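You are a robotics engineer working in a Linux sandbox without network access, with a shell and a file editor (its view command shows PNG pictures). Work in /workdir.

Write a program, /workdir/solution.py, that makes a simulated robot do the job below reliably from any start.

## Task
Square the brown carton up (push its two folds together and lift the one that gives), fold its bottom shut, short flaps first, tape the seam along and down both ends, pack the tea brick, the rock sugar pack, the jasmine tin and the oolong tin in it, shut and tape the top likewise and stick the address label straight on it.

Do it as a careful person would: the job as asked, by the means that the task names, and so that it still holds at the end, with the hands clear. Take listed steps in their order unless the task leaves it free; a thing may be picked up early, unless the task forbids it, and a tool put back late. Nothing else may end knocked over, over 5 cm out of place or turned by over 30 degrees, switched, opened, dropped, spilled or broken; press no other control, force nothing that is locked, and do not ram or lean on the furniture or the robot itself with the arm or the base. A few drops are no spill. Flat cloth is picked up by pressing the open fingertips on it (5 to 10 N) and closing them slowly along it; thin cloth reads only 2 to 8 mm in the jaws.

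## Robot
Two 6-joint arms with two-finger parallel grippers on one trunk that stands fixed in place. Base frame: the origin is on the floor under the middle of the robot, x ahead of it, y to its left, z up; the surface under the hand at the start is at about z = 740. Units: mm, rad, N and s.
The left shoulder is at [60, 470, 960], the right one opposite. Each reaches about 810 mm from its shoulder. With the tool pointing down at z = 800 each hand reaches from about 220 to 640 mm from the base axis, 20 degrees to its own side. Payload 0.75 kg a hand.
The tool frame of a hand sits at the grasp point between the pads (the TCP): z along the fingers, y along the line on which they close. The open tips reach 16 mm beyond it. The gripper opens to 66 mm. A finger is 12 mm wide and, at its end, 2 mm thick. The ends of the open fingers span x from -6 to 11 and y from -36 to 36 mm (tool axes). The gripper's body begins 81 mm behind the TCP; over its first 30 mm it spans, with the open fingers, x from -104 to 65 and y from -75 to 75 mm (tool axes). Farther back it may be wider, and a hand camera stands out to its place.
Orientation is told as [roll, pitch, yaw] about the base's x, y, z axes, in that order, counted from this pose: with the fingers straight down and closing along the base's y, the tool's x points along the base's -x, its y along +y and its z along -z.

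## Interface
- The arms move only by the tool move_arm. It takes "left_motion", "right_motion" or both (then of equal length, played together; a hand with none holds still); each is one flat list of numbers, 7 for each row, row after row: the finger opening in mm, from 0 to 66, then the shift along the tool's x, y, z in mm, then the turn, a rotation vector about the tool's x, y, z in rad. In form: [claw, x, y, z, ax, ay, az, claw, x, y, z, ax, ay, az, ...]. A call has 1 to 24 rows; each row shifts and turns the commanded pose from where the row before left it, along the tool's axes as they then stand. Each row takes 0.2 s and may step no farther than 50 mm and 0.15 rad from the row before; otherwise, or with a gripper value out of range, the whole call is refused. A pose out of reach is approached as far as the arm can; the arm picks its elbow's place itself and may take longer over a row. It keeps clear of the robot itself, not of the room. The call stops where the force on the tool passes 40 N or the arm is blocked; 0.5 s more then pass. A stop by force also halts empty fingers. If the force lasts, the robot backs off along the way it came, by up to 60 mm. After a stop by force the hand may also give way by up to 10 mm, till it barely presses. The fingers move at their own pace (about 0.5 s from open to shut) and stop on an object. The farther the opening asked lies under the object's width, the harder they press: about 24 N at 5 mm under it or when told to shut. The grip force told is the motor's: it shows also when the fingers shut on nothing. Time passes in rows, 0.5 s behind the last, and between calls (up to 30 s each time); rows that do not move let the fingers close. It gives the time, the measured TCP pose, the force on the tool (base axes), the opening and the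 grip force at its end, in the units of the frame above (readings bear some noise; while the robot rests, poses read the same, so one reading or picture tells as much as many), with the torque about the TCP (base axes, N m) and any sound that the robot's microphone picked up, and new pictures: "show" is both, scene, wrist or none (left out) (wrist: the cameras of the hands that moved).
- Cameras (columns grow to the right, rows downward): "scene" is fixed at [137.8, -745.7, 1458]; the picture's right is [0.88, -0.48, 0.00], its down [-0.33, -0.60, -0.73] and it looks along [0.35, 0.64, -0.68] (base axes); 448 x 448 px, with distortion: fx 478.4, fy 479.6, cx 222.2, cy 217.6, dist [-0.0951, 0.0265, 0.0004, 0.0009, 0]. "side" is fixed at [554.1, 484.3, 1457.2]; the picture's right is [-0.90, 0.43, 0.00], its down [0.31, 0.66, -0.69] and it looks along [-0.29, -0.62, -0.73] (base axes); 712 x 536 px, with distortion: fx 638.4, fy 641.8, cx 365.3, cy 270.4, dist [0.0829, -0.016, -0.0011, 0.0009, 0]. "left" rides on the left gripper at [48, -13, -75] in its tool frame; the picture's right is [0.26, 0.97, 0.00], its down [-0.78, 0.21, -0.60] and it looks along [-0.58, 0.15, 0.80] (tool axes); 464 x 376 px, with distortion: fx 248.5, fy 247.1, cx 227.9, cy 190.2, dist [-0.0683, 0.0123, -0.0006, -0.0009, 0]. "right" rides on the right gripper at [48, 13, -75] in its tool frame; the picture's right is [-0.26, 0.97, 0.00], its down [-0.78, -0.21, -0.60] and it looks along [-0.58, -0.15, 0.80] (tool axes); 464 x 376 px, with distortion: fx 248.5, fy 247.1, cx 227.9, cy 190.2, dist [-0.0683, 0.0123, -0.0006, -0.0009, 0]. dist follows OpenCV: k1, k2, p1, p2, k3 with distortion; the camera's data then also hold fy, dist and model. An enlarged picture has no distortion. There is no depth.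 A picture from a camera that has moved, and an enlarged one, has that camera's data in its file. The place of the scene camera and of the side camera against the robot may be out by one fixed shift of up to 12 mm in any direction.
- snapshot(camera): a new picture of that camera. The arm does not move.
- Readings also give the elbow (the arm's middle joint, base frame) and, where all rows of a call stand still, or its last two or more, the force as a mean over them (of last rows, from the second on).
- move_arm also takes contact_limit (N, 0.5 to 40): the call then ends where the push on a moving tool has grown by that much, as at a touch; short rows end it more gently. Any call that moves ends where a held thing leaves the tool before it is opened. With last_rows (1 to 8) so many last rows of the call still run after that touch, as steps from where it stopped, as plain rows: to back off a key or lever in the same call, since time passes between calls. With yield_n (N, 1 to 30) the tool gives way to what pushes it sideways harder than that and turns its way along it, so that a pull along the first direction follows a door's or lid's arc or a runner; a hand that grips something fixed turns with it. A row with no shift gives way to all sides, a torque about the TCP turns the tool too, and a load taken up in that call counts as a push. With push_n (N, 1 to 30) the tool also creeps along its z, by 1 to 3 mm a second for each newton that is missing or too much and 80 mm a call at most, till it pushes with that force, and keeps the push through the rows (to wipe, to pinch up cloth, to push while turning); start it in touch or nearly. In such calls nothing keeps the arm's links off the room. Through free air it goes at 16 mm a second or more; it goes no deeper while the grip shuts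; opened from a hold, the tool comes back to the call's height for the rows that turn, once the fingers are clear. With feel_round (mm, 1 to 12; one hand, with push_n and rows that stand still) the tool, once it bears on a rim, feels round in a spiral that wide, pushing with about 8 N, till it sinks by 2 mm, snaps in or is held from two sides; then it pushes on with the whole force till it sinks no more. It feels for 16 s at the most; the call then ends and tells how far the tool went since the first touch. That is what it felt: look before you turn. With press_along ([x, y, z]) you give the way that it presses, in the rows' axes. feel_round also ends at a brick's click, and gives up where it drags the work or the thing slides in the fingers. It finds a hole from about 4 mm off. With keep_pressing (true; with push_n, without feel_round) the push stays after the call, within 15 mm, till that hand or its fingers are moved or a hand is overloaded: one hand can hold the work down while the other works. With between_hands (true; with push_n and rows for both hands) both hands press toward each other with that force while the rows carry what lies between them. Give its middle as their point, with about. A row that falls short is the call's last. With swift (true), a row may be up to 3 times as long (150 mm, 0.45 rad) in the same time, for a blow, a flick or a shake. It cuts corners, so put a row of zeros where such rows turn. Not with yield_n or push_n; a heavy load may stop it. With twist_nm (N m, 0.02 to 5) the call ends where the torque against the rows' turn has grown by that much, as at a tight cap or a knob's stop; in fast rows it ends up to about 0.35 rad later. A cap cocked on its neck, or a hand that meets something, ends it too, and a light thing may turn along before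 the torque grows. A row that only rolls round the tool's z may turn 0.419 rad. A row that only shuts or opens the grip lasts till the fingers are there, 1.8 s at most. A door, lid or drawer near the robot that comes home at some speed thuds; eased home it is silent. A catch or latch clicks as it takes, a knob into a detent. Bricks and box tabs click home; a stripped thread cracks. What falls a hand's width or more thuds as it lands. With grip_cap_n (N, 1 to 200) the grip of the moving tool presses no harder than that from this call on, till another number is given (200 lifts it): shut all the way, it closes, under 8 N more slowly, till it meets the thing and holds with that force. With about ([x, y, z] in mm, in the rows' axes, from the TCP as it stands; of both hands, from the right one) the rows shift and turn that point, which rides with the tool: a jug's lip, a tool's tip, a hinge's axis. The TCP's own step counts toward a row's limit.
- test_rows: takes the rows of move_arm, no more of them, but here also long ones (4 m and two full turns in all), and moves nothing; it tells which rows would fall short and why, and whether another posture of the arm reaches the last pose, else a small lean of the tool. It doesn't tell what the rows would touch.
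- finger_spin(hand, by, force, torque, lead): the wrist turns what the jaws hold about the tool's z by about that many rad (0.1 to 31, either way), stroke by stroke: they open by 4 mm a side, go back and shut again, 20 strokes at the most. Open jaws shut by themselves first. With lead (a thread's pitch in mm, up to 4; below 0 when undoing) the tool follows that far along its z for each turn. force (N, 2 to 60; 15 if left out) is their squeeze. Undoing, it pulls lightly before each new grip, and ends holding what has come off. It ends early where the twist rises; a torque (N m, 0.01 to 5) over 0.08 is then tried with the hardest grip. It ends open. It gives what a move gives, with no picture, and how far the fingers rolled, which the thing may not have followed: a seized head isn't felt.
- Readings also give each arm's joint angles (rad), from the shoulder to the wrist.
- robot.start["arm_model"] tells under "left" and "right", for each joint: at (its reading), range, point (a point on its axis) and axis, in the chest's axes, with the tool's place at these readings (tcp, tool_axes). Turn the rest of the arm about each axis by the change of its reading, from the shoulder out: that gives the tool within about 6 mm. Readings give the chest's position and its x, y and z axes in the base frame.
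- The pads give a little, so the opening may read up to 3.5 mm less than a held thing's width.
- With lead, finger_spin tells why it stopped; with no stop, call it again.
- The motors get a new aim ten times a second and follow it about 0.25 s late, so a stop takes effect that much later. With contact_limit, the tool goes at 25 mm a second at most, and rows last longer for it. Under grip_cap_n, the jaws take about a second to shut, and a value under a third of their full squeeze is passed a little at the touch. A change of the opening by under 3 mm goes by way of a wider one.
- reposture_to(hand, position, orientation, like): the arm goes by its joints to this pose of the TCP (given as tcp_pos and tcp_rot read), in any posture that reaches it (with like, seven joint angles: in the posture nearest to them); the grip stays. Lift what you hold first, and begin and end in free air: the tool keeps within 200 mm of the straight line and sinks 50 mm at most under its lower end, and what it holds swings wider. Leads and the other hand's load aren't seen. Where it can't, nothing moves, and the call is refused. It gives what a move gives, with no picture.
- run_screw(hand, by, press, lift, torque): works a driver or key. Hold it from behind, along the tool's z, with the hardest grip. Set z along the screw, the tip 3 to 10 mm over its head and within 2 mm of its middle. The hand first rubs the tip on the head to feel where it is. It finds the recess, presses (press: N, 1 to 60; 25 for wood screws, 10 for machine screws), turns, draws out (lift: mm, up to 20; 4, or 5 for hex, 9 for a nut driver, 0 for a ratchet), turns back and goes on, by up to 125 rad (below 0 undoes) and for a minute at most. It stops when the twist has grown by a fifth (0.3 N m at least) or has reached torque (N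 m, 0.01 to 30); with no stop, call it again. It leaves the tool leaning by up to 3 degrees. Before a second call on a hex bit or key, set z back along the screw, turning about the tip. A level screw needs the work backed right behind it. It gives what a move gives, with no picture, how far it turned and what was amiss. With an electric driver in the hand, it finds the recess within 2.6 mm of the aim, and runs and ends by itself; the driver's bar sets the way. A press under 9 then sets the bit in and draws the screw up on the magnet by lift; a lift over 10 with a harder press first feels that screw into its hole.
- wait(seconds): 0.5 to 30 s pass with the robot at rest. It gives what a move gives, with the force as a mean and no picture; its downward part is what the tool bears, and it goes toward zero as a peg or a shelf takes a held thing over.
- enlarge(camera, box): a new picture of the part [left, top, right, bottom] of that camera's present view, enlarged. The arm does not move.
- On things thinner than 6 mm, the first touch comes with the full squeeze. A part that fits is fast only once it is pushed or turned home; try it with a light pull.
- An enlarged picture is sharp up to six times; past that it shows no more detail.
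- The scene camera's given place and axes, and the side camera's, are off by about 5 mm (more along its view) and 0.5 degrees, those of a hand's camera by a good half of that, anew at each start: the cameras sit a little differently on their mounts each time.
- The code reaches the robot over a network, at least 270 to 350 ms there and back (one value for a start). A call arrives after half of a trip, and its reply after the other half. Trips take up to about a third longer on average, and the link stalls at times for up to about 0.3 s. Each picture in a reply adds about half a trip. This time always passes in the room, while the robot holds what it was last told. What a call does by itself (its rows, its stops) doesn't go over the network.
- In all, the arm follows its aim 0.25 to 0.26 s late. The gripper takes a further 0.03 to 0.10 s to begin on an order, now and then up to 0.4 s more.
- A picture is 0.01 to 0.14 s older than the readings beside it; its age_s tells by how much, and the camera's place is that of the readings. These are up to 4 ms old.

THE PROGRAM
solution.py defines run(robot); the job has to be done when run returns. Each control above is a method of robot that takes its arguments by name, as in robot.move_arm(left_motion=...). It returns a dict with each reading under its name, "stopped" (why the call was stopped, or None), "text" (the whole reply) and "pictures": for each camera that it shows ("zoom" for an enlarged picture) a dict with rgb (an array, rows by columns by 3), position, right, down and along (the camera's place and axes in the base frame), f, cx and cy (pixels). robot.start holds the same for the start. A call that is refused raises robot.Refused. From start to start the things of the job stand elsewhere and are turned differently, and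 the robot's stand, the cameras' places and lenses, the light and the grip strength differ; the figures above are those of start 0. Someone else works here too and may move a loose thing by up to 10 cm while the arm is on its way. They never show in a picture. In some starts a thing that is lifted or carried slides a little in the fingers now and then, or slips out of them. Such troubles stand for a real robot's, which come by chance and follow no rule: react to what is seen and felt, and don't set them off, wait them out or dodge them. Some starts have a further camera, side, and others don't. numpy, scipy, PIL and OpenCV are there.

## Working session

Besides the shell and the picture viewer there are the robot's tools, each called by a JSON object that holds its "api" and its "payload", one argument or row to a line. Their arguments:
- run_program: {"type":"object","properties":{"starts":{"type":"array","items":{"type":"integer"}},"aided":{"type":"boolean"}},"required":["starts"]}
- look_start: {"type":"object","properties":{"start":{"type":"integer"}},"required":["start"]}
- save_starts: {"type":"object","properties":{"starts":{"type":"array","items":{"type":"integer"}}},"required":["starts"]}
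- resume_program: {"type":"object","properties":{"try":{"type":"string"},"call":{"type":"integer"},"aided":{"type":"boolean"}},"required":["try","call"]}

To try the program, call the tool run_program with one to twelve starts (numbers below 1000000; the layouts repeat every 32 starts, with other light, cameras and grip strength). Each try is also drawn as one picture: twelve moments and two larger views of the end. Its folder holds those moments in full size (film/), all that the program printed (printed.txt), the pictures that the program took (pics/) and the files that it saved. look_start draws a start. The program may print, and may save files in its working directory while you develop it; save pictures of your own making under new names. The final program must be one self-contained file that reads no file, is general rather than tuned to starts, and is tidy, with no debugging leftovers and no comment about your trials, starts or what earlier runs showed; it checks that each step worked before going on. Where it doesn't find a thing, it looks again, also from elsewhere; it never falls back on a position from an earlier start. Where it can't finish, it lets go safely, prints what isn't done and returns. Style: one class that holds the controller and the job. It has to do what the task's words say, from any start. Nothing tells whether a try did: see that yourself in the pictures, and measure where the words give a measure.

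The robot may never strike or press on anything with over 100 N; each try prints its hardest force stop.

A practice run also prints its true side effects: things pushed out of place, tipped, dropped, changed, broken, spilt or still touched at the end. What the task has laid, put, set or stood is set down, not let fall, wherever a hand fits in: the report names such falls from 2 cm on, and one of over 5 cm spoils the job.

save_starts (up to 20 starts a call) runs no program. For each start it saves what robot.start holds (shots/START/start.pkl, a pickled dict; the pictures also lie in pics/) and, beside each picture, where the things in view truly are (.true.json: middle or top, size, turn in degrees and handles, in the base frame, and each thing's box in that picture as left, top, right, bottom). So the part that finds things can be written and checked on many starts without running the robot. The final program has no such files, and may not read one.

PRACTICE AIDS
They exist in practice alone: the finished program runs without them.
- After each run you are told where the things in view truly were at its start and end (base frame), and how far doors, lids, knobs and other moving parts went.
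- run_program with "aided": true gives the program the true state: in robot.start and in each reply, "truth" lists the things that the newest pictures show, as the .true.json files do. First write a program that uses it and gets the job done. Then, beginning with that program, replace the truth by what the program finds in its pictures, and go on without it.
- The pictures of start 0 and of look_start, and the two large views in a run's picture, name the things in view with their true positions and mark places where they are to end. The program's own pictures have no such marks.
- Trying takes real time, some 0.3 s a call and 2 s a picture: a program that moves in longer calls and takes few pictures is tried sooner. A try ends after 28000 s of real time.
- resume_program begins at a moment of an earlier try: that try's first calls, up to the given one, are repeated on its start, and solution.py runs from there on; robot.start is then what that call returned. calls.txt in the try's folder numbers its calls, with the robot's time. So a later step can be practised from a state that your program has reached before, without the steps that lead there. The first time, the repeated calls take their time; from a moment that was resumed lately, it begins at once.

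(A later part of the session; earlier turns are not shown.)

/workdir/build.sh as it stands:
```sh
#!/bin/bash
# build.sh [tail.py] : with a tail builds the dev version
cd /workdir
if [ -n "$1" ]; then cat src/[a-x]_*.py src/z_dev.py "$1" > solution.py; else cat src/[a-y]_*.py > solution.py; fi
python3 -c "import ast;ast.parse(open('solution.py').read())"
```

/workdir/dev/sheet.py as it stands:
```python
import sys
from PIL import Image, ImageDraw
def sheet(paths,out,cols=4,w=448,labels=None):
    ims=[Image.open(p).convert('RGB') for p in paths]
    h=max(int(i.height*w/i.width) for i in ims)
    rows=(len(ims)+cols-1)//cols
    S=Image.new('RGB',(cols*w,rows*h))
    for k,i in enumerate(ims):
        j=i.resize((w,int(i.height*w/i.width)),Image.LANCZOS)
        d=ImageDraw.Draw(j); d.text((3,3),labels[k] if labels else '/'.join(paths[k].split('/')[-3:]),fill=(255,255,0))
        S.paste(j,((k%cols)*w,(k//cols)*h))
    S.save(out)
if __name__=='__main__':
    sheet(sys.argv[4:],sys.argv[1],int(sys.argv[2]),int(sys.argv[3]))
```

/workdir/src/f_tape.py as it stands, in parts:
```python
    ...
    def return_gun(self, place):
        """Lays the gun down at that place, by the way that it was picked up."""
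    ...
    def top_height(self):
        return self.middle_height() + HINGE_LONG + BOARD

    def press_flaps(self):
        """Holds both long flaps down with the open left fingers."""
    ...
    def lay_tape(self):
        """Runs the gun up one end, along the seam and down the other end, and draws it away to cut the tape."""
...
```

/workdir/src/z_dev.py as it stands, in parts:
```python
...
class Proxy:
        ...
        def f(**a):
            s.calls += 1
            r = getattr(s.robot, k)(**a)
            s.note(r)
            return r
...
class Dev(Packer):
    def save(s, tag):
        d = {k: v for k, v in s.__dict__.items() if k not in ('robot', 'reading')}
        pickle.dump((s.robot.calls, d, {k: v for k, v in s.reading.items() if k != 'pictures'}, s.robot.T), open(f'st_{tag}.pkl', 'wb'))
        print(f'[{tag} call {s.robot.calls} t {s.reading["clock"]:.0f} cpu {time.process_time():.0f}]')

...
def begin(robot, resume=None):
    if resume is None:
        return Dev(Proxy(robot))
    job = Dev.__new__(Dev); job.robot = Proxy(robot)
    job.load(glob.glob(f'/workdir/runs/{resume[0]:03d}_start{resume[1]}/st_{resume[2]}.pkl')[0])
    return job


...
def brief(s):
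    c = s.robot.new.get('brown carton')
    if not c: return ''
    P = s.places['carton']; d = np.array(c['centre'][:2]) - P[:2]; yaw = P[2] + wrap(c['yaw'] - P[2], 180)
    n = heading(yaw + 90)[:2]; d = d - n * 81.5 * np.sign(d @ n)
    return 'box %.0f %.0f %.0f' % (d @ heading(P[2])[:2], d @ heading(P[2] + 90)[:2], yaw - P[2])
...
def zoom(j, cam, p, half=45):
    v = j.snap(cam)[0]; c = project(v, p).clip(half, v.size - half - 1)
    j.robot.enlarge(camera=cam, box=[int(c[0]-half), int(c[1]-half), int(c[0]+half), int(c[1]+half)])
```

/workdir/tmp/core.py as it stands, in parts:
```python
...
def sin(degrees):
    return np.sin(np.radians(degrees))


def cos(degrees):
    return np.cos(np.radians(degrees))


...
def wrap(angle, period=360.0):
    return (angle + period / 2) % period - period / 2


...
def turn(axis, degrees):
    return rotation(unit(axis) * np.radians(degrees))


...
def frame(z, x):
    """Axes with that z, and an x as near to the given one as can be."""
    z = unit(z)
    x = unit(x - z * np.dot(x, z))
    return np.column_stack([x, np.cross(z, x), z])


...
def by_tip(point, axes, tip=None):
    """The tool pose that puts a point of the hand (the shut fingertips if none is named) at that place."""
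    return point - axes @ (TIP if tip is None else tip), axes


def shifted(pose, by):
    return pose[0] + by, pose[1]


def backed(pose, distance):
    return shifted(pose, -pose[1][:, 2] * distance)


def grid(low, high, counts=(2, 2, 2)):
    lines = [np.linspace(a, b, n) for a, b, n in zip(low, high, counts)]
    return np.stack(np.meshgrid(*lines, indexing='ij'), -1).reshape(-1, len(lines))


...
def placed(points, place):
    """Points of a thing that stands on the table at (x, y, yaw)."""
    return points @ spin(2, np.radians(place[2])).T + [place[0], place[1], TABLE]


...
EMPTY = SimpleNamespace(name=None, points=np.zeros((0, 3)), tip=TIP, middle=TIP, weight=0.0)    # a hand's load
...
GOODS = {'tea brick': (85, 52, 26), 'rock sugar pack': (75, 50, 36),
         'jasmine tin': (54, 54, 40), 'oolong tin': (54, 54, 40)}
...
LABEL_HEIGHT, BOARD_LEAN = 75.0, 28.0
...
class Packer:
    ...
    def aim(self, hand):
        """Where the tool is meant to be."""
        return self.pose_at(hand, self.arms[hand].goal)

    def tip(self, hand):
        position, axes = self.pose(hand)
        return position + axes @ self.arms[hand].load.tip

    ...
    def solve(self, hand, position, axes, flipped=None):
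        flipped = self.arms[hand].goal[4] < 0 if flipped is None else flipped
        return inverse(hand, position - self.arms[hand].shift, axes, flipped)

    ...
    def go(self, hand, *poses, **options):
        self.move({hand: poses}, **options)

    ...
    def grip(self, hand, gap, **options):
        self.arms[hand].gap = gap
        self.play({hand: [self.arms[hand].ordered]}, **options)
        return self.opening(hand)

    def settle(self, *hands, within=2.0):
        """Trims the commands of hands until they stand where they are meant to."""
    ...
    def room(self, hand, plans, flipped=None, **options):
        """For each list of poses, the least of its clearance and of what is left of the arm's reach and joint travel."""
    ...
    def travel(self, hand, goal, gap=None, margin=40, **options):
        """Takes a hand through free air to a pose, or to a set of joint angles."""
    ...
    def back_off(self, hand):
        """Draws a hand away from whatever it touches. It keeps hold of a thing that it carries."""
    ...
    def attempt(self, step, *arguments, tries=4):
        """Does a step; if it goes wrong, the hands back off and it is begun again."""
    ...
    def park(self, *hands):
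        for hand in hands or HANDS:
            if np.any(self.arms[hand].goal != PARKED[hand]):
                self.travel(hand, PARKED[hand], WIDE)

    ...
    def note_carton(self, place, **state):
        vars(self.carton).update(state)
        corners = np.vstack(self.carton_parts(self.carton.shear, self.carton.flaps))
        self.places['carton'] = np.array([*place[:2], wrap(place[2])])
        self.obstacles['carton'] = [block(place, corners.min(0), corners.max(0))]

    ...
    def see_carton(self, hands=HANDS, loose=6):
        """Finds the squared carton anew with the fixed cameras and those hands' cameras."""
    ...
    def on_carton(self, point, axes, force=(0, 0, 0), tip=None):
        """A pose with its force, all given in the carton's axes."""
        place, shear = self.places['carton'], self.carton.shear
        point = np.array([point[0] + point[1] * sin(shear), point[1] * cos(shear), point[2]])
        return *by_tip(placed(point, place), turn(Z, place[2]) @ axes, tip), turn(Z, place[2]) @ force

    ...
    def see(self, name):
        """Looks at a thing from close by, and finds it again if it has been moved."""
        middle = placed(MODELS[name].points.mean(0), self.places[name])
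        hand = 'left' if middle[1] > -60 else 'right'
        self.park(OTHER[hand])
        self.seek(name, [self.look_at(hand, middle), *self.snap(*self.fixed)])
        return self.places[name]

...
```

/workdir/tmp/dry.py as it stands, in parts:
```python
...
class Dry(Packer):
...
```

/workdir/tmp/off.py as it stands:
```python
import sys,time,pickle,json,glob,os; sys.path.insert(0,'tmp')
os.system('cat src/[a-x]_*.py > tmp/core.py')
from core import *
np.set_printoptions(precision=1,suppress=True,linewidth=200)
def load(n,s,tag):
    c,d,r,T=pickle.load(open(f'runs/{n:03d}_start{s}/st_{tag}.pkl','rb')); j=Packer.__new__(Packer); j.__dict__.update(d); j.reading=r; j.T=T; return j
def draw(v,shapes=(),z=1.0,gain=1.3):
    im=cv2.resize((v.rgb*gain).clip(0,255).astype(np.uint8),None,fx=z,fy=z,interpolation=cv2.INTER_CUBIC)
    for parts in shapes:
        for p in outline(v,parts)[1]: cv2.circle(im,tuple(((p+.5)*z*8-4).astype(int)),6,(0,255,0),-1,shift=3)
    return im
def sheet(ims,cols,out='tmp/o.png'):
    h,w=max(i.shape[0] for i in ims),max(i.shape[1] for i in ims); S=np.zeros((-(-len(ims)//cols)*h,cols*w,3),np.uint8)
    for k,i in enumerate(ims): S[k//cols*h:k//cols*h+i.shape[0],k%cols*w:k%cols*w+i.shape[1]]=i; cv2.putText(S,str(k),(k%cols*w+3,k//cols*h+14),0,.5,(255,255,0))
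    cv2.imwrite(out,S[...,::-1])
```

View /workdir/tmp/o.png

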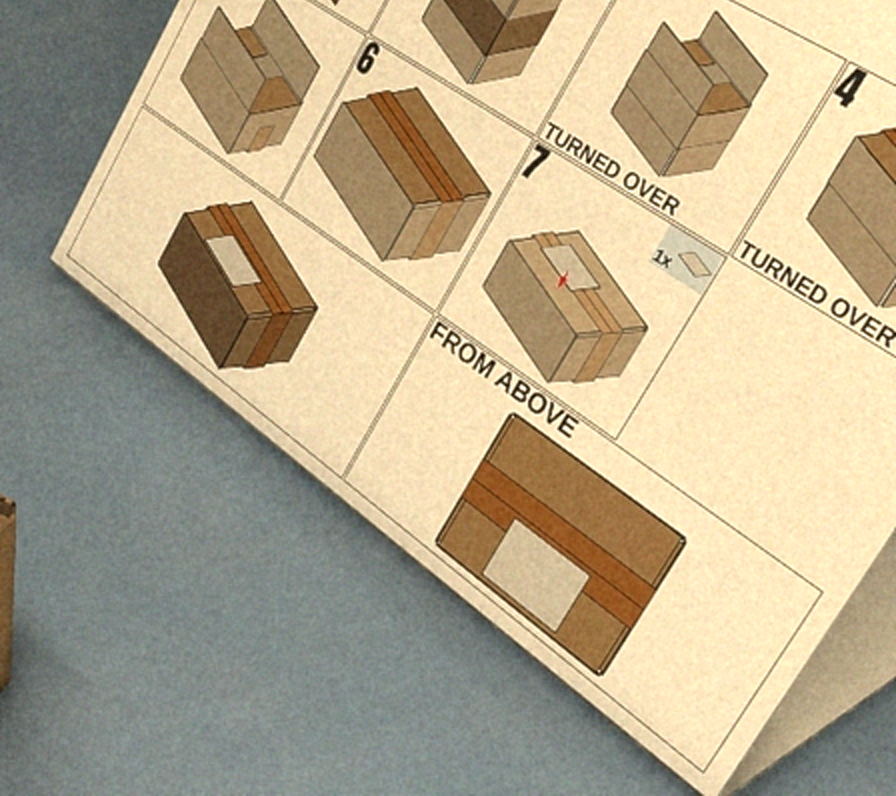

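```bash
cd /workdir
cat >> src/z_dev.py <<'EOF'


def lab(j, tag):
    t = j.robot.new.get('address label'); P = j.places['carton']; R = turn(Z, P[2]); f = lambda p: ((np.array(p) - placed(Z * j.top_height(), P)) @ R).round()
    print(j.robot.calls, tag, t and (f(t['centre']), 'yaw', round(wrap(t['yaw'] - P[2] + 90, 180)), 'tilt', t['tilt'], t['foot_top_z']), 'tip', f(j.tip('left')), 'F', np.round(j.reading['left_force']), j.brief(), j.sounds[-1:] if 'heard' in j.reading['text'] else '')


def quiet(j):
    j.rep = j.tr = j.cs = j.gun_rep = lambda *a: None
EOF
sed -i 's/^        d = {k: v for k, v in s.__dict__.items() if k not in (.robot., .reading.)}/        d = {k: v for k, v in s.__dict__.items() if k not in ("robot", "reading") and not callable(v)}/' src/z_dev.py
sed -i "/print('   in hand'/d; /print(self.left_room/d; /print('   last look'/d" src/f_tape.py
cat > tmp/run.py <<'EOF'

@guarded
def run(robot):
    j = begin(robot, (90, 20, 'topshut')); quiet(j)
    j.go('left', (*shifted(j.aim('left'), Z * 15), Z * 0), shifted(j.aim('left'), Z * 80), step=15)
    j.note_carton(j.places['carton'], flaps=[88, 88, 52, 52])
    j.attempt(j.take_gun)
    j.see_carton(('left',))
    j.press_flaps()
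    j.lay_tape()
    j.return_gun(j.gun_home)
    j.see_carton()
    j.save('taped2')
    P = j.see('label'); skew = 22
    def pinch(x, z, pitch):
        return by_tip(placed((x, 0, LABEL_HEIGHT + z), P), turn(Z, P[2]) @ turn(Y, pitch) @ turn(Z, skew) @ frame(X, Y))
    j.travel('left', backed(pinch(-38, -2, 20), 50), 24)
    j.settle('left')
    j.go('left', pinch(-38, -2, 20), step=10); j.settle('left', within=1.5)
    j.grip('left', 0)
    j.go('left', *[pinch(*a) for a in ((-36, 12, 28), (-30, 30, 35), (-25, 50, 35), (-25, 75, 35), (-35, 130, 30))], step=8)
    top = j.top_height()
    def lay(x, z, pitch):
        return j.on_carton((x, -40, top + z), turn(Z, 180) @ turn(Y, pitch) @ turn(Z, skew) @ frame(X, Y))
    j.arms['left'].load = SimpleNamespace(**{**vars(EMPTY), 'points': grid((-50, -20, 16), (50, 20, 110))})
    j.travel('left', lay(10, 110, 43)[:2], margin=30); j.settle('left')
    j.save('over')
    c = placed((0, -40, top + 20), j.places['carton'])
    for a in ((5, 85, 43), (5, 68, 43), (14, 56, 43), (24, 40, 43), (31, 24, 43), (34, 10, 43)):
        j.go('left', lay(*a), step=5); j.settle('left'); zoom(j, 'scene', c, 45); lab(j, a)
    j.grip('left', 10); zoom(j, 'scene', c, 45); lab(j, 'open')
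    for a in ((44, 10, 43), (56, 11, 43), (80, 25, 43)):
        j.go('left', lay(*a), step=4); zoom(j, 'scene', c, 45); lab(j, a)
    j.park(); zoom(j, 'scene', c, 45); lab(j, 'end')
    j.save('laid')
EOF
./build.sh tmp/run.py
```

```text
(no output)
```

{"api": "resume_program", "payload": {
  "try": "090_start20",
  "call": 552,
  "aided": true
}}

```text
start 20: the program ran to its end; ended at 1217 s after 83 calls; force stops 0; side effects: parcel label is still touched; picture: runs/097_start20/film.png
truly, at the start (base frame, mm): tea brick middle [459.0, 28.0, 753.0], turned 38.0 degrees; brown carton inside top [494.0, -162.0, 823.0], turned -119.0 degrees; rock sugar pack middle [338.0, 165.0, 758.0], turned -128.0 degrees; jasmine tin middle [342.0, -2.0, 760.0], turned -118.0 degrees; oolong tin middle [432.0, 221.0, 760.0], turned 81.0 degrees; address label middle [606.0, 90.0, 815.0], turned -127.0 degrees; brown carton back bottom flap middle [376.0, -279.0, 751.0], turned to 0.0 degrees (shut 90.0, open 0.0); brown carton front bottom flap middle [453.0, -140.0, 742.0], turned to 0.0 degrees (shut 90.0, open 0.0); brown carton left bottom flap middle [471.0, -115.0, 748.0], turned to 0.0 degrees (shut 90.0, open 0.0); brown carton right bottom flap middle [364.0, -308.0, 745.0], turned to -0.0 degrees (shut 90.0, open 0.0); brown carton back wall middle [456.0, -324.0, 751.0], turned to 178.0 degrees (shut 90.0, open 0.0); brown carton left wall middle [548.0, -157.0, 748.0], turned to 2.0 degrees (shut 90.0, open 0.0); brown carton right wall middle [441.0, -350.0, 745.0], turned to 2.0 degrees (shut 90.0, open 0.0); brown carton back top flap middle [535.0, -368.0, 751.0], turned to 0.0 degrees (shut 90.0, open 0.0); brown carton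 front top flap middle [613.0, -228.0, 742.0], turned to 0.0 degrees (shut 90.0, open 0.0); brown carton left top flap middle [624.0, -200.0, 748.0], turned to 0.0 degrees (shut 90.0, open 0.0)
truly, at the end (base frame, mm): brown carton middle [484.0, -183.0, 792.0], turned -70.0 degrees; address label middle [604.0, 96.0, 922.0], turned -127.0 degrees; label feeder middle [633.0, 70.0, 777.0], turned -127.0 degrees; brown carton back top flap middle [369.0, -225.0, 843.0], turned to 90.1 degrees (shut 90.0, open 0.0); brown carton right top flap middle [431.0, -278.0, 839.0], turned to 90.0 degrees (shut 90.0, open 0.0); brown carton left top flap middle [384.0, -144.0, 839.0], turned to 90.0 degrees (shut 90.0, open 0.0); brown carton left wall middle [369.0, -106.0, 792.0], turned to 89.6 degrees (shut 90.0, open 0.0); brown carton back wall middle [331.0, -239.0, 792.0], turned to 90.4 degrees (shut 90.0, open 0.0); brown carton front top flap middle [446.0, -197.0, 843.0], turned to 90.3 degrees (shut 90.0, open 0.0); brown carton right wall middle [445.0, -316.0, 792.0], turned to 89.6 degrees (shut 90.0, open 0.0)
truly, parts that move: brown carton back bottom flap turns from 90 (shut) to 0 (open) degrees: 0 at the start, 0 to 0 on the way, 0 at the end; brown carton front bottom flap turns from 90 (shut) to 0 (open) degrees: 0 at the start, 0 to 0 on the way, 0 at the end; brown carton left bottom flap turns from 90 (shut) to 0 (open) degrees: 0 at the start, 0 to 0 on the way, 0 at the end; brown carton right bottom flap turns from 90 (shut) to 0 (open) degrees: -0 at the start, -0 to 89.7 on the way, 89.7 at the end; brown carton back wall turns from 90 (shut) to 0 (open) degrees: 178 at the start, 90.4 to 178 on the way, 90.4 at the end; brown carton left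 wall turns from 90 (shut) to 0 (open) degrees: 2 at the start, 2 to 89.6 on the way, 89.6 at the end; brown carton right wall turns from 90 (shut) to 0 (open) degrees: 2 at the start, 2 to 89.6 on the way, 89.6 at the end; brown carton back top flap turns from 90 (shut) to 0 (open) degrees: 0 at the start, 0 to 90.3 on the way, 90.1 at the end
[taped2 call 626 t 1196 cpu 8]
Traceback (most recent call last):
  File "solution.py", line 1760, in run
    f(robot)
    ~^^^^^^^
  File "solution.py", line 1837, in run
    j.travel('left', lay(10, 110, 43)[:2], margin=30); j.settle('left')
    ~~~~~~~~^^^^^^^^^^^^^^^^^^^^^^^^^^^^^^^^^^^^^^^^^
  File "solution.py", line 851, in travel
    raise Trouble(f'a pose is out of the {hand} arm\'s reach')
<run_path>.Trouble: a pose is out of the left arm's reach
```

```bash
cd /workdir; cat > tmp/k3.py <<'EOF'
from dry import *
j=Dry(20)
for g in GOODS: del j.obstacles[g]
for C in ((403,-210,110),(400,-185,110)):
  j.note_carton(C,lying=False,sealed=True,flaps=[90]*4); top=j.top_height(); print(C)
  for y in (-40,40):
   for pitch in (15,22,30,38,45):
    s='y %d pitch %d'%(y,pitch)
    for skew in (-30,-20,-10,0,10,20,30):
        r=[]
        for roll in (1,-1):
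            w=[j.on_carton((x,y,top+z),turn(Z,180)@turn(Y,pitch)@turn(Z,skew)@frame(X,Y*roll))[:2] for x,z in ((38-88*(1-cos(pitch+10)),88*sin(pitch+10)+15),(36,8),(80,25))]
            r.append(j.room('left',[w],gap=0,ignore=('carton',))[0])
        q,sl=j.solve('left',*w[1]); s+=' | %4d %4d (%.1f %.2f)'%(*r,q[3],q[4])
    print(s)
EOF
OMP_NUM_THREADS=1 python3 tmp/k3.py
```

```text
(403, -210, 110)
y -40 pitch 15 | -100  -20 (1.5 0.92) |   16   13 (1.7 0.72) |   33   31 (2.0 0.54) |   22   23 (2.5 0.41) | -100 -100 (3.1 0.37) |   28   27 (-2.5 0.43) |   29   31 (-2.1 0.57)
y -40 pitch 22 | -100  -30 (1.3 0.94) | -100   16 (1.5 0.69) | -100   36 (1.7 0.47) |   -5    1 (2.1 0.27) |  -35 -100 (-3.1 0.18) |    7   -4 (-2.2 0.30) |   33 -100 (-1.8 0.50)
y -40 pitch 30 |  -47  -54 (1.1 1.04) |  -14   -4 (1.2 0.73) | -100   33 (1.2 0.47) | -100    1 (1.1 0.23) |  -32 -100 (-0.4 0.06) |    8 -100 (-1.4 0.26) |   33 -100 (-1.4 0.49)
y -40 pitch 38 |  -96 -102 (0.9 1.12) |  -52  -57 (0.9 0.86) |  -19  -22 (0.8 0.60) |    2    0 (0.5 0.40) |   -6   -6 (-0.1 0.31) |    6    7 (-0.8 0.40) |  -11   -8 (-1.0 0.58)
y -40 pitch 45 | -146 -152 (0.8 1.20) | -107 -112 (0.7 1.07) |  -76  -80 (0.5 0.81) |  -56  -58 (0.3 0.63) |  -47  -48 (-0.1 0.55) |  -50  -49 (-0.5 0.60) |  -65  -62 (-0.8 0.74)
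y 40 pitch 15 |   12   11 (1.7 0.81) |   34   32 (2.0 0.63) |   39   40 (2.3 0.48) |   14   17 (2.9 0.40) |   21   21 (-2.8 0.42) |   26   43 (-2.3 0.52) |   19   29 (-1.9 0.68)
y 40 pitch 22 | -100   14 (1.5 0.78) | -100   36 (1.7 0.57) |    0   21 (2.0 0.36) |  -23  -22 (2.7 0.22) |  -10  -11 (-2.5 0.25) |   34   -7 (-2.0 0.42) |   28 -100 (-1.7 0.62)
y 40 pitch 30 |  -18   -2 (1.2 0.81) | -100   37 (1.3 0.57) | -100   21 (1.3 0.33) | -100  -25 (1.1 0.09) |  -11 -100 (-1.4 0.15) |   35 -100 (-1.4 0.39) |   31 -100 (-1.4 0.62)
y 40 pitch 38 |  -47  -52 (1.0 0.92) |  -10  -15 (0.9 0.67) |   14   11 (0.7 0.45) |   -6   -5 (0.3 0.30) |    2    0 (-0.5 0.32) |   10   12 (-0.9 0.49) |  -17  -12 (-1.1 0.70)
y 40 pitch 45 |  -99 -104 (0.8 1.11) |  -67  -71 (0.7 0.84) |  -45  -47 (0.5 0.64) |  -34  -34 (0.1 0.53) |  -34  -34 (-0.3 0.54) |  -47  -44 (-0.6 0.66) |  -70  -66 (-0.8 0.84)
(400, -185, 110)
y -40 pitch 15 |    3    4 (1.6 0.95) |   32   29 (1.8 0.76) |   47   45 (2.1 0.60) |   36   36 (2.5 0.48) |  -20  -15 (3.1 0.44) |   38   38 (-2.6 0.49) |   45   46 (-2.2 0.61)
y -40 pitch 22 | -100    7 (1.4 0.93) |  -25   34 (1.6 0.71) |    3   51 (1.8 0.50) |    6    7 (2.3 0.33) | -100  -21 (3.1 0.25) |    9    8 (-2.4 0.35) |   50    9 (-2.0 0.52)
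y -40 pitch 30 |  -18  -19 (1.2 0.96) | -100   34 (1.3 0.71) | -100   49 (1.4 0.47) | -100    1 (1.5 0.23) | -100 -100 (-2.9 0.03) |    6 -100 (-1.7 0.25) |   52 -100 (-1.6 0.48)
y -40 pitch 38 |  -55  -61 (1.0 1.08) |  -10  -16 (1.0 0.79) |   24   20 (0.9 0.55) |    9   11 (0.7 0.33) |  -20  -20 (-0.1 0.22) |   10    8 (-0.9 0.32) |   36   27 (-1.2 0.52)
y -40 pitch 45 | -105 -111 (0.8 1.22) |  -65  -70 (0.8 0.94) |  -33  -37 (0.6 0.70) |  -12  -14 (0.4 0.53) |   -1   -2 (-0.1 0.44) |   -3   -2 (-0.6 0.49) |  -17  -14 (-0.9 0.64)
y 40 pitch 15 |   31   29 (1.8 0.84) |   48   46 (2.0 0.68) |   51   51 (2.4 0.55) |   17   21 (2.9 0.48) |   26   22 (-2.9 0.49) |   26   51 (-2.4 0.57) |   19   36 (-2.1 0.71)
y 40 pitch 22 |  -23   33 (1.6 0.80) |    3   52 (1.8 0.60) |   25   27 (2.1 0.42) |  -11  -10 (2.8 0.29) |   -3   -4 (-2.7 0.31) |   36   34 (-2.1 0.45) |   28    1 (-1.8 0.64)
y 40 pitch 30 | -100   33 (1.3 0.80) | -100   54 (1.4 0.57) | -100   22 (1.6 0.33) | -100  -22 (2.0 0.11) |  -12 -100 (-1.9 0.15) |   32 -100 (-1.6 0.38) |   33 -100 (-1.5 0.61)
y 40 pitch 38 |   -3   -8 (1.1 0.86) |   24   29 (1.1 0.63) |   26   28 (0.9 0.40) |  -16  -14 (0.4 0.22) |   -8   -9 (-0.7 0.24) |   35   31 (-1.1 0.43) |   32   18 (-1.2 0.65)
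y 40 pitch 45 |  -55  -60 (0.9 0.98) |  -22  -26 (0.8 0.75) |    0   -1 (0.6 0.56) |   12   11 (0.2 0.43) |   12   13 (-0.4 0.44) |    1    3 (-0.7 0.56) |  -21  -17 (-0.9 0.75)
```

```bash
cd /workdir; python3 - <<'EOF'
s=open('tmp/run.py').read()
a=s.index("    j.travel('left', lay(10"); 
s=s[:a]+'''    j.travel('left', lay(26, 90, 18)[:2], margin=30); j.settle('left')
    j.save('over')
    c = placed((0, -40, top + 20), j.places['carton'])
    for a in ((26, 60, 18), (26, 44, 18), (32, 30, 18), (36, 18, 18), (38, 8, 18)):
        j.go('left', lay(*a), step=5); j.settle('left'); zoom(j, 'scene', c, 45); lab(j, a)
    j.grip('left', 8); zoom(j, 'scene', c, 45); lab(j, 'open')
    for a in ((46, 10, 18), (56, 11, 18), (80, 20, 18)):
        j.go('left', lay(*a), step=4); zoom(j, 'scene', c, 45); lab(j, a)
    j.park(); zoom(j, 'scene', c, 45); lab(j, 'end')
    j.save('laid')
'''
open('tmp/run.py','w').write(s)
EOF
./build.sh tmp/run.py
```

```text
(no output)
```

{"api": "resume_program", "payload": {
  "try": "090_start20",
  "call": 552,
  "aided": true
}}

```text
start 20: the program ran to its end; ended at 1172 s after 66 calls; force stops 0; side effects: none; picture: runs/098_start20/film.png
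truly, at the start (base frame, mm): tea brick middle [459.0, 28.0, 753.0], turned 38.0 degrees; brown carton inside top [494.0, -162.0, 823.0], turned -119.0 degrees; rock sugar pack middle [338.0, 165.0, 758.0], turned -128.0 degrees; jasmine tin middle [342.0, -2.0, 760.0], turned -118.0 degrees; oolong tin middle [432.0, 221.0, 760.0], turned 81.0 degrees; address label middle [606.0, 90.0, 815.0], turned -127.0 degrees; brown carton back bottom flap middle [376.0, -279.0, 751.0], turned to 0.0 degrees (shut 90.0, open 0.0); brown carton front bottom flap middle [453.0, -140.0, 742.0], turned to 0.0 degrees (shut 90.0, open 0.0); brown carton left bottom flap middle [471.0, -115.0, 748.0], turned to 0.0 degrees (shut 90.0, open 0.0); brown carton right bottom flap middle [364.0, -308.0, 745.0], turned to -0.0 degrees (shut 90.0, open 0.0); brown carton back wall middle [456.0, -324.0, 751.0], turned to 178.0 degrees (shut 90.0, open 0.0); brown carton left wall middle [548.0, -157.0, 748.0], turned to 2.0 degrees (shut 90.0, open 0.0); brown carton right wall middle [441.0, -350.0, 745.0], turned to 2.0 degrees (shut 90.0, open 0.0); brown carton back top flap middle [535.0, -368.0, 751.0], turned to 0.0 degrees (shut 90.0, open 0.0); brown carton front top flap middle [613.0, -228.0, 742.0], turned to 0.0 degrees (shut 90.0, open 0.0); brown carton left top flap middle [624.0, -200.0, 748.0], turned to 0.0 degrees (shut 90.0, open 0.0)
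truly, at the end (base frame, mm): brown carton middle [485.0, -183.0, 792.0], turned -70.0 degrees; rock sugar pack middle [397.0, -258.0, 765.0], turned 68.0 degrees; jasmine tin middle [458.0, -262.0, 767.0], turned -100.0 degrees; address label middle [606.0, 90.0, 815.0], turned -127.0 degrees; brown carton left top flap middle [384.0, -145.0, 839.0], turned to 90.0 degrees (shut 90.0, open 0.0); brown carton front top flap middle [446.0, -197.0, 843.0], turned to 90.3 degrees (shut 90.0, open 0.0); brown carton left wall middle [370.0, -106.0, 792.0], turned to 89.6 degrees (shut 90.0, open 0.0); brown carton back top flap middle [369.0, -226.0, 843.0], turned to 90.1 degrees (shut 90.0, open 0.0); brown carton right top flap middle [432.0, -279.0, 839.0], turned to 90.0 degrees (shut 90.0, open 0.0); brown carton back wall middle [331.0, -240.0, 792.0], turned to 90.4 degrees (shut 90.0, open 0.0); brown carton right bottom flap middle [432.0, -279.0, 745.0], turned to 89.7 degrees (shut 90.0, open 0.0); red tape gun middle [620.0, -809.0, 789.0], turned 80.0 degrees; brown carton right wall middle [446.0, -317.0, 792.0], turned to 89.6 degrees (shut 90.0, open 0.0); label feeder middle [633.0, 70.0, 777.0], turned -127.0 degrees; carton leaflet middle [804.0, -269.0, 873.0], turned -87.0 degrees
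truly, parts that move: brown carton back bottom flap turns from 90 (shut) to 0 (open) degrees: 0 at the start, 0 to 0 on the way, 0 at the end; brown carton front bottom flap turns from 90 (shut) to 0 (open) degrees: 0 at the start, 0 to 0 on the way, 0 at the end; brown carton left bottom flap turns from 90 (shut) to 0 (open) degrees: 0 at the start, 0 to 0 on the way, 0 at the end; brown carton right bottom flap turns from 90 (shut) to 0 (open) degrees: -0 at the start, -0 to 89.7 on the way, 89.7 at the end; brown carton back wall turns from 90 (shut) to 0 (open) degrees: 178 at the start, 90.4 to 178 on the way, 90.4 at the end; brown carton left wall turns from 90 (shut) to 0 (open) degrees: 2 at the start, 2 to 89.6 on the way, 89.6 at the end; brown carton right wall turns from 90 (shut) to 0 (open) degrees: 2 at the start, 2 to 89.6 on the way, 89.6 at the end; brown carton back top flap turns from 90 (shut) to 0 (open) degrees: 0 at the start, 0 to 90.3 on the way, 90.1 at the end
f(robot)
    ~^^^^^^^
  File "solution.py", line 1822, in run
    j.return_gun(j.gun_home)
    ~~~~~~~~~~~~^^^^^^^^^^^^
  File "solution.py", line 1447, in return_gun
    self.go('right', *way[:-6], step=22)
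    ~~~~~~~^^^^^^^^^^^^^^^^^^^^^^^^^^^^^
  File "solution.py", line 718, in go
    self.move({hand: poses}, **options)
    ~~~~~~~~~^^^^^^^^^^^^^^^^^^^^^^^^^^
  File "solution.py", line 715, in move
    self.play(tracks, **options)
    ~~~~~~~~~^^^^^^^^^^^^^^^^^^^
  File "solution.py", line 688, in play
    raise Trouble(f'the arm stopped: {stop}')
<run_path>.Trouble: the arm stopped: stopped in row 1 (right hand): the held thing left the tool; the commanded pose is now the measured one
```

```bash
cd /workdir; python3 dev/sheet.py tmp/o.png 5 320 $(ls runs/098_start20/pics/*zoom.png | tail -10)
```

```text
ls: cannot access 'runs/098_start20/pics/*zoom.png': No such file or directory
Traceback (most recent call last):
  File "/workdir/dev/sheet.py", line 14, in <module>
    sheet(sys.argv[4:],sys.argv[1],int(sys.argv[2]),int(sys.argv[3]))
    ~~~~~^^^^^^^^^^^^^^^^^^^^^^^^^^^^^^^^^^^^^^^^^^^^^^^^^^^^^^^^^^^^
  File "/workdir/dev/sheet.py", line 5, in sheet
    h=max(int(i.height*w/i.width) for i in ims)
ValueError: max() iterable argument is empty
```

View /workdir/tmp/o.png

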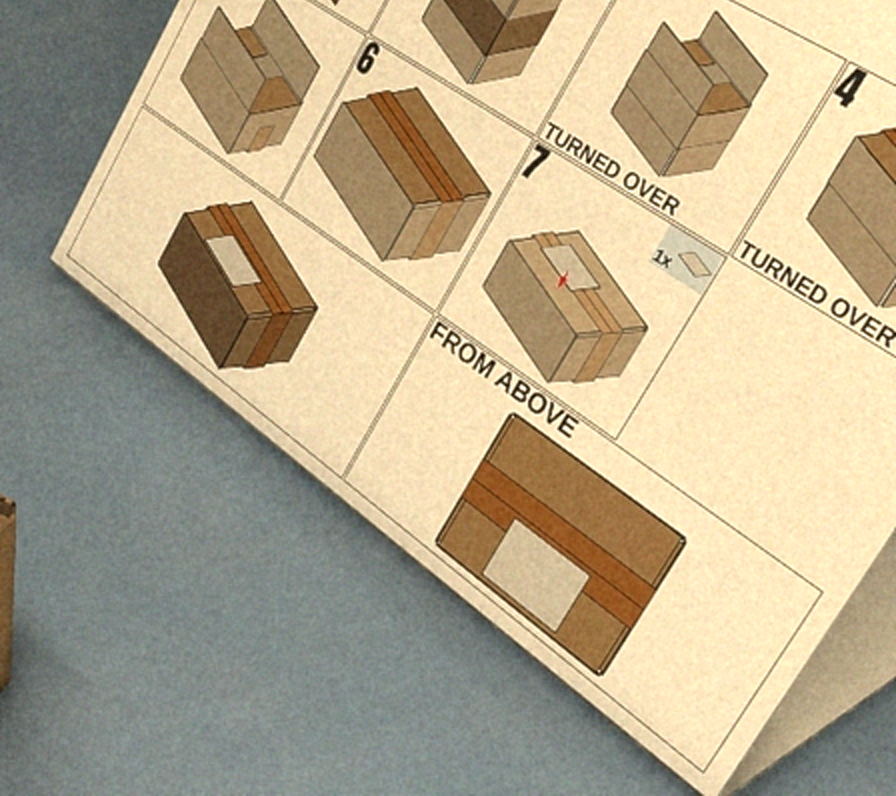

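```bash
cd /workdir; tail -12 runs/098_start20/calls.txt; tail -22 runs/084_start20/printed.txt | cut -c1-170; tail -4 runs/084_start20/calls.txt; python3 dev/sheet.py tmp/o.png 4 380 $(ls runs/098_start20/pics/*right.png | tail -4) $(ls runs/098_start20/film/*.png | tail -4)
```

```text
607 1149.1 s move_arm
608 1151.3 s move_arm
609 1153.9 s move_arm
610 1155.6 s move_arm
611 1157.2 s move_arm
612 1157.5 s snapshot
613 1158.3 s snapshot
614 1165.3 s move_arm
615 1167.8 s move_arm
616 1168.8 s move_arm
617 1171.0 s move_arm
618 1172.0 s move_arm
227 aim [125.   0. -70.] at [119.  -3. -62.] F [ 4.  1. -2.] handle err [ 0. -5. -1.] phi 101  box -3 -7 1
229 aim [163.  -0. -60.] at [155.  -0. -58.] F [ 1. -1. -6.] handle err [ 0. -6.  0.] phi 115  box -4 -7 1
230 aim [203.   0. -20.] at [198.   2. -21.] F [ 3. -1. -7.] handle err [-2. -7.  0.] phi 136  box -4 -7 1
231 aim [213.   0.  60.] at [206.  -0.  60.] F [ 1. -1. -7.] handle err [-0. -6.  1.] phi 151 ['heard: snap'] box -4 -7 1
   in hand [ 1.1 -2.6  0.   1.2] 0.79 ('true-held handle', array([ 3.6,  2.9, -0.5]), 'centre', array([9.7, 3. , 0.4]), 'tilt', 91, 87)
[taped call 234 t 511 cpu 2]
   in hand [ 0.3 -3.1  0.   1.4] 0.75 ('true-held handle', array([ 4.5,  2. , -0.5]), 'centre', array([10.6,  2.9,  0.4]), 'tilt', 91, 87)
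.gun_home, j.robot.T['red tape gun']); j.park('right'); j.save('returned')
                    ~~~~~~~~~~~~^^^^^^^^^^^^
  File "solution.py", line 1383, in return_gun
    self.go('right', *way[:-6], step=22)
    ~~~~~~~^^^^^^^^^^^^^^^^^^^^^^^^^^^^^
  File "solution.py", line 696, in go
    self.move({hand: poses}, **options)
    ~~~~~~~~~^^^^^^^^^^^^^^^^^^^^^^^^^^
  File "solution.py", line 693, in move
    self.play(tracks, **options)
    ~~~~~~~~~^^^^^^^^^^^^^^^^^^^
  File "solution.py", line 666, in play
    raise Trouble(f'the arm stopped: {stop}')
<run_path>.Trouble: the arm stopped: stopped in row 8 (right hand): the held thing left the tool; the commanded pose is now the measured one

237 521.4 s move_arm
238 522.4 s move_arm
239 524.6 s move_arm
240 526.8 s move_arm
```

View /workdir/tmp/o.png

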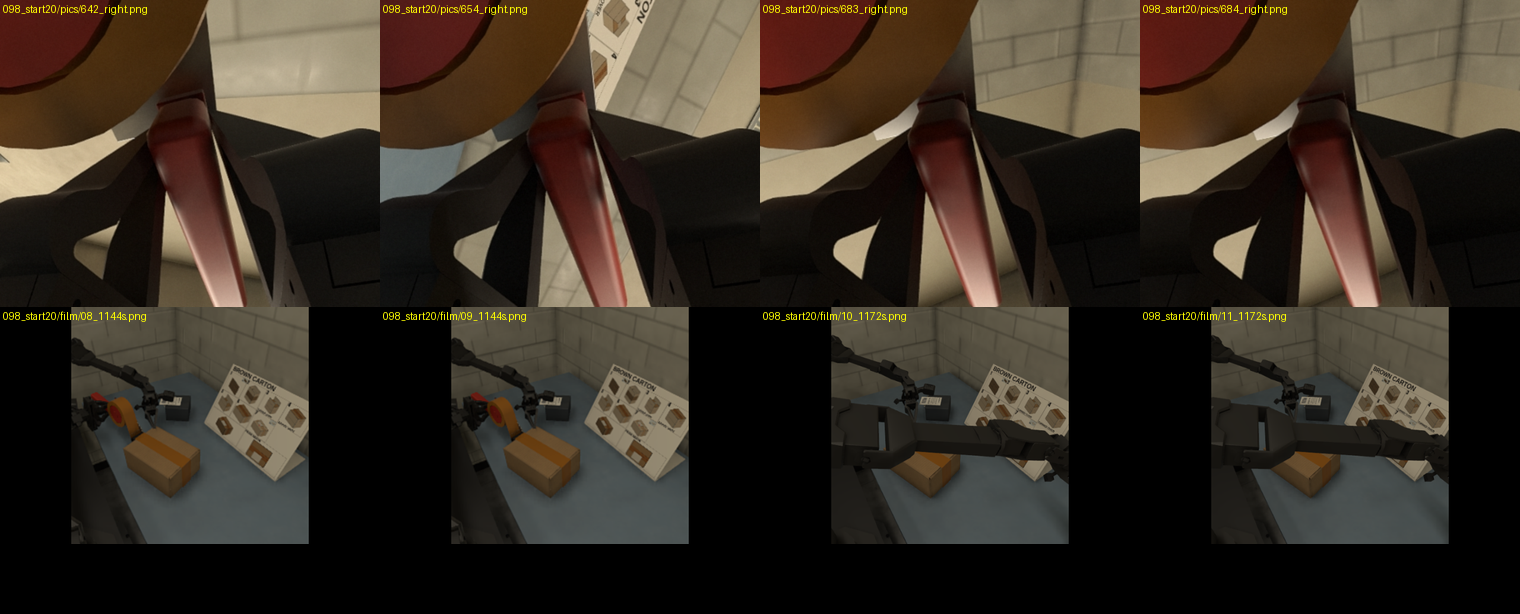

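```bash
cd /workdir
python3 - <<'EOF'
s=open('tmp/run.py').read()
s=s.replace("    j.return_gun(j.gun_home)\n","    try: j.return_gun(j.gun_home)\n    except Trouble as t: print(t); j.back_off('right')\n")
open('tmp/run.py','w').write(s)
EOF
./build.sh tmp/run.py
```

```text
(no output)
```

{"api": "resume_program", "payload": {
  "try": "090_start20",
  "call": 552,
  "aided": true
}}

```text
start 20: the program ran to its end; ended at 1257 s after 124 calls; force stops 0; side effects: none; picture: runs/099_start20/film.png
truly, at the start (base frame, mm): tea brick middle [459.0, 28.0, 753.0], turned 38.0 degrees; brown carton inside top [494.0, -162.0, 823.0], turned -119.0 degrees; rock sugar pack middle [338.0, 165.0, 758.0], turned -128.0 degrees; jasmine tin middle [342.0, -2.0, 760.0], turned -118.0 degrees; oolong tin middle [432.0, 221.0, 760.0], turned 81.0 degrees; address label middle [606.0, 90.0, 815.0], turned -127.0 degrees; brown carton back bottom flap middle [376.0, -279.0, 751.0], turned to 0.0 degrees (shut 90.0, open 0.0); brown carton front bottom flap middle [453.0, -140.0, 742.0], turned to 0.0 degrees (shut 90.0, open 0.0); brown carton left bottom flap middle [471.0, -115.0, 748.0], turned to 0.0 degrees (shut 90.0, open 0.0); brown carton right bottom flap middle [364.0, -308.0, 745.0], turned to -0.0 degrees (shut 90.0, open 0.0); brown carton back wall middle [456.0, -324.0, 751.0], turned to 178.0 degrees (shut 90.0, open 0.0); brown carton left wall middle [548.0, -157.0, 748.0], turned to 2.0 degrees (shut 90.0, open 0.0); brown carton right wall middle [441.0, -350.0, 745.0], turned to 2.0 degrees (shut 90.0, open 0.0); brown carton back top flap middle [535.0, -368.0, 751.0], turned to 0.0 degrees (shut 90.0, open 0.0);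 brown carton front top flap middle [613.0, -228.0, 742.0], turned to 0.0 degrees (shut 90.0, open 0.0); brown carton left top flap middle [624.0, -200.0, 748.0], turned to 0.0 degrees (shut 90.0, open 0.0)
truly, at the end (base frame, mm): brown carton middle [481.0, -177.0, 792.0], turned -69.0 degrees; address label middle [446.0, -192.0, 846.0], turned -160.0 degrees; brown carton back top flap middle [366.0, -221.0, 843.0], turned to 90.0 degrees (shut 90.0, open 0.0); brown carton right top flap middle [430.0, -273.0, 839.0], turned to 89.9 degrees (shut 90.0, open 0.0); brown carton back wall middle [328.0, -236.0, 792.0], turned to 90.4 degrees (shut 90.0, open 0.0); brown carton right wall middle [444.0, -311.0, 792.0], turned to 89.6 degrees (shut 90.0, open 0.0); brown carton front top flap middle [443.0, -191.0, 843.0], turned to 90.2 degrees (shut 90.0, open 0.0); brown carton left top flap middle [379.0, -140.0, 839.0], turned to 89.9 degrees (shut 90.0, open 0.0); brown carton left wall middle [365.0, -102.0, 792.0], turned to 89.6 degrees (shut 90.0, open 0.0)
truly, parts that move: brown carton back bottom flap turns from 90 (shut) to 0 (open) degrees: 0 at the start, 0 to 0 on the way, 0 at the end; brown carton front bottom flap turns from 90 (shut) to 0 (open) degrees: 0 at the start, 0 to 0 on the way, 0 at the end; brown carton left bottom flap turns from 90 (shut) to 0 (open) degrees: 0 at the start, 0 to 0 on the way, 0 at the end; brown carton right bottom flap turns from 90 (shut) to 0 (open) degrees: -0 at the start, -0 to 89.7 on the way, 89.7 at the end; brown carton back wall turns from 90 (shut) to 0 (open) degrees: 178 at the start, 90.4 to 178 on the way, 90.4 at the end; brown carton left wall turns from 90 (shut) to 0 (open) degrees: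 2 at the start, 2 to 89.6 on the way, 89.6 at the end; brown carton right wall turns from 90 (shut) to 0 (open) degrees: 2 at the start, 2 to 89.6 on the way, 89.6 at the end; brown carton back top flap turns from 90 (shut) to 0 (open) degrees: 0 at the start, 0 to 90.3 on the way, 90 at the end
[taped2 call 629 t 1197 cpu 8]
[over call 643 t 1224 cpu 8]
646 (26, 60, 18) (array([ -7., -46.,  42.]), 'yaw', 0, 'tilt', 30, [865.0, 911.0]) tip [ 28. -40.  60.] F [ 2. -1.  1.] box -1 -4 0 
649 (26, 44, 18) (array([ -7., -46.,  24.]), 'yaw', 0, 'tilt', 30, [847.0, 893.0]) tip [ 28. -40.  44.] F [-1.  0.  2.] box -1 -4 0 
653 (32, 30, 18) (array([ -6., -46.,  16.]), 'yaw', -1, 'tilt', 22, [845.0, 880.0]) tip [ 33. -41.  30.] F [-3.  6.  3.] box -1 -4 0 
656 (36, 18, 18) (array([ -3., -47.,  10.]), 'yaw', -1, 'tilt', 13, [844.0, 867.0]) tip [ 36. -42.  18.] F [ 1. -2.  2.] box -1 -4 0 
661 (38, 8, 18) (array([ -1., -47.,   6.]), 'yaw', 0, 'tilt', 2, [845.0, 859.0]) tip [ 39. -41.   9.] F [ 5. -6.  0.] box 1 -4 0 
664 open (array([ -1., -47.,   8.]), 'yaw', 0, 'tilt', 6, [845.0, 861.0]) tip [ 38. -41.  15.] F [0. 1. 0.] box 1 -4 0 
667 (46, 10, 18) (array([  5., -46.,   6.]), 'yaw', 0, 'tilt', 7, [845.0, 858.0]) tip [ 47. -37.  12.] F [ 4. -7. -3.] box 5 -2 1 
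670 (56, 11, 18) (array([  5., -46.,   4.]), 'yaw', 0, 'tilt', 5, [845.0, 855.0]) tip [ 57. -36.  11.] F [ 4. -7. -3.] box 5 -2 1 
673 (80, 20, 18) (array([  5., -46.,   0.]), 'yaw', 0, 'tilt', 2, [845.0, 847.0]) tip [ 83. -36.  18.] F [ 3. -5. -3.] box 5 -2 1 
676 end (array([  5., -46.,   0.]), 'yaw', 0, 'tilt', 2, [845.0, 847.0]) tip [358. -62. 253.] F [ 4. -3.  1.] box 5 -2 1 
[laid call 676 t 1256 cpu 9]
```

```bash
cd /workdir; python3 dev/sheet.py tmp/o.png 5 310 $(ls runs/099_start20/pics/*zoom.png | tail -10)
```

```text
(no output)
```

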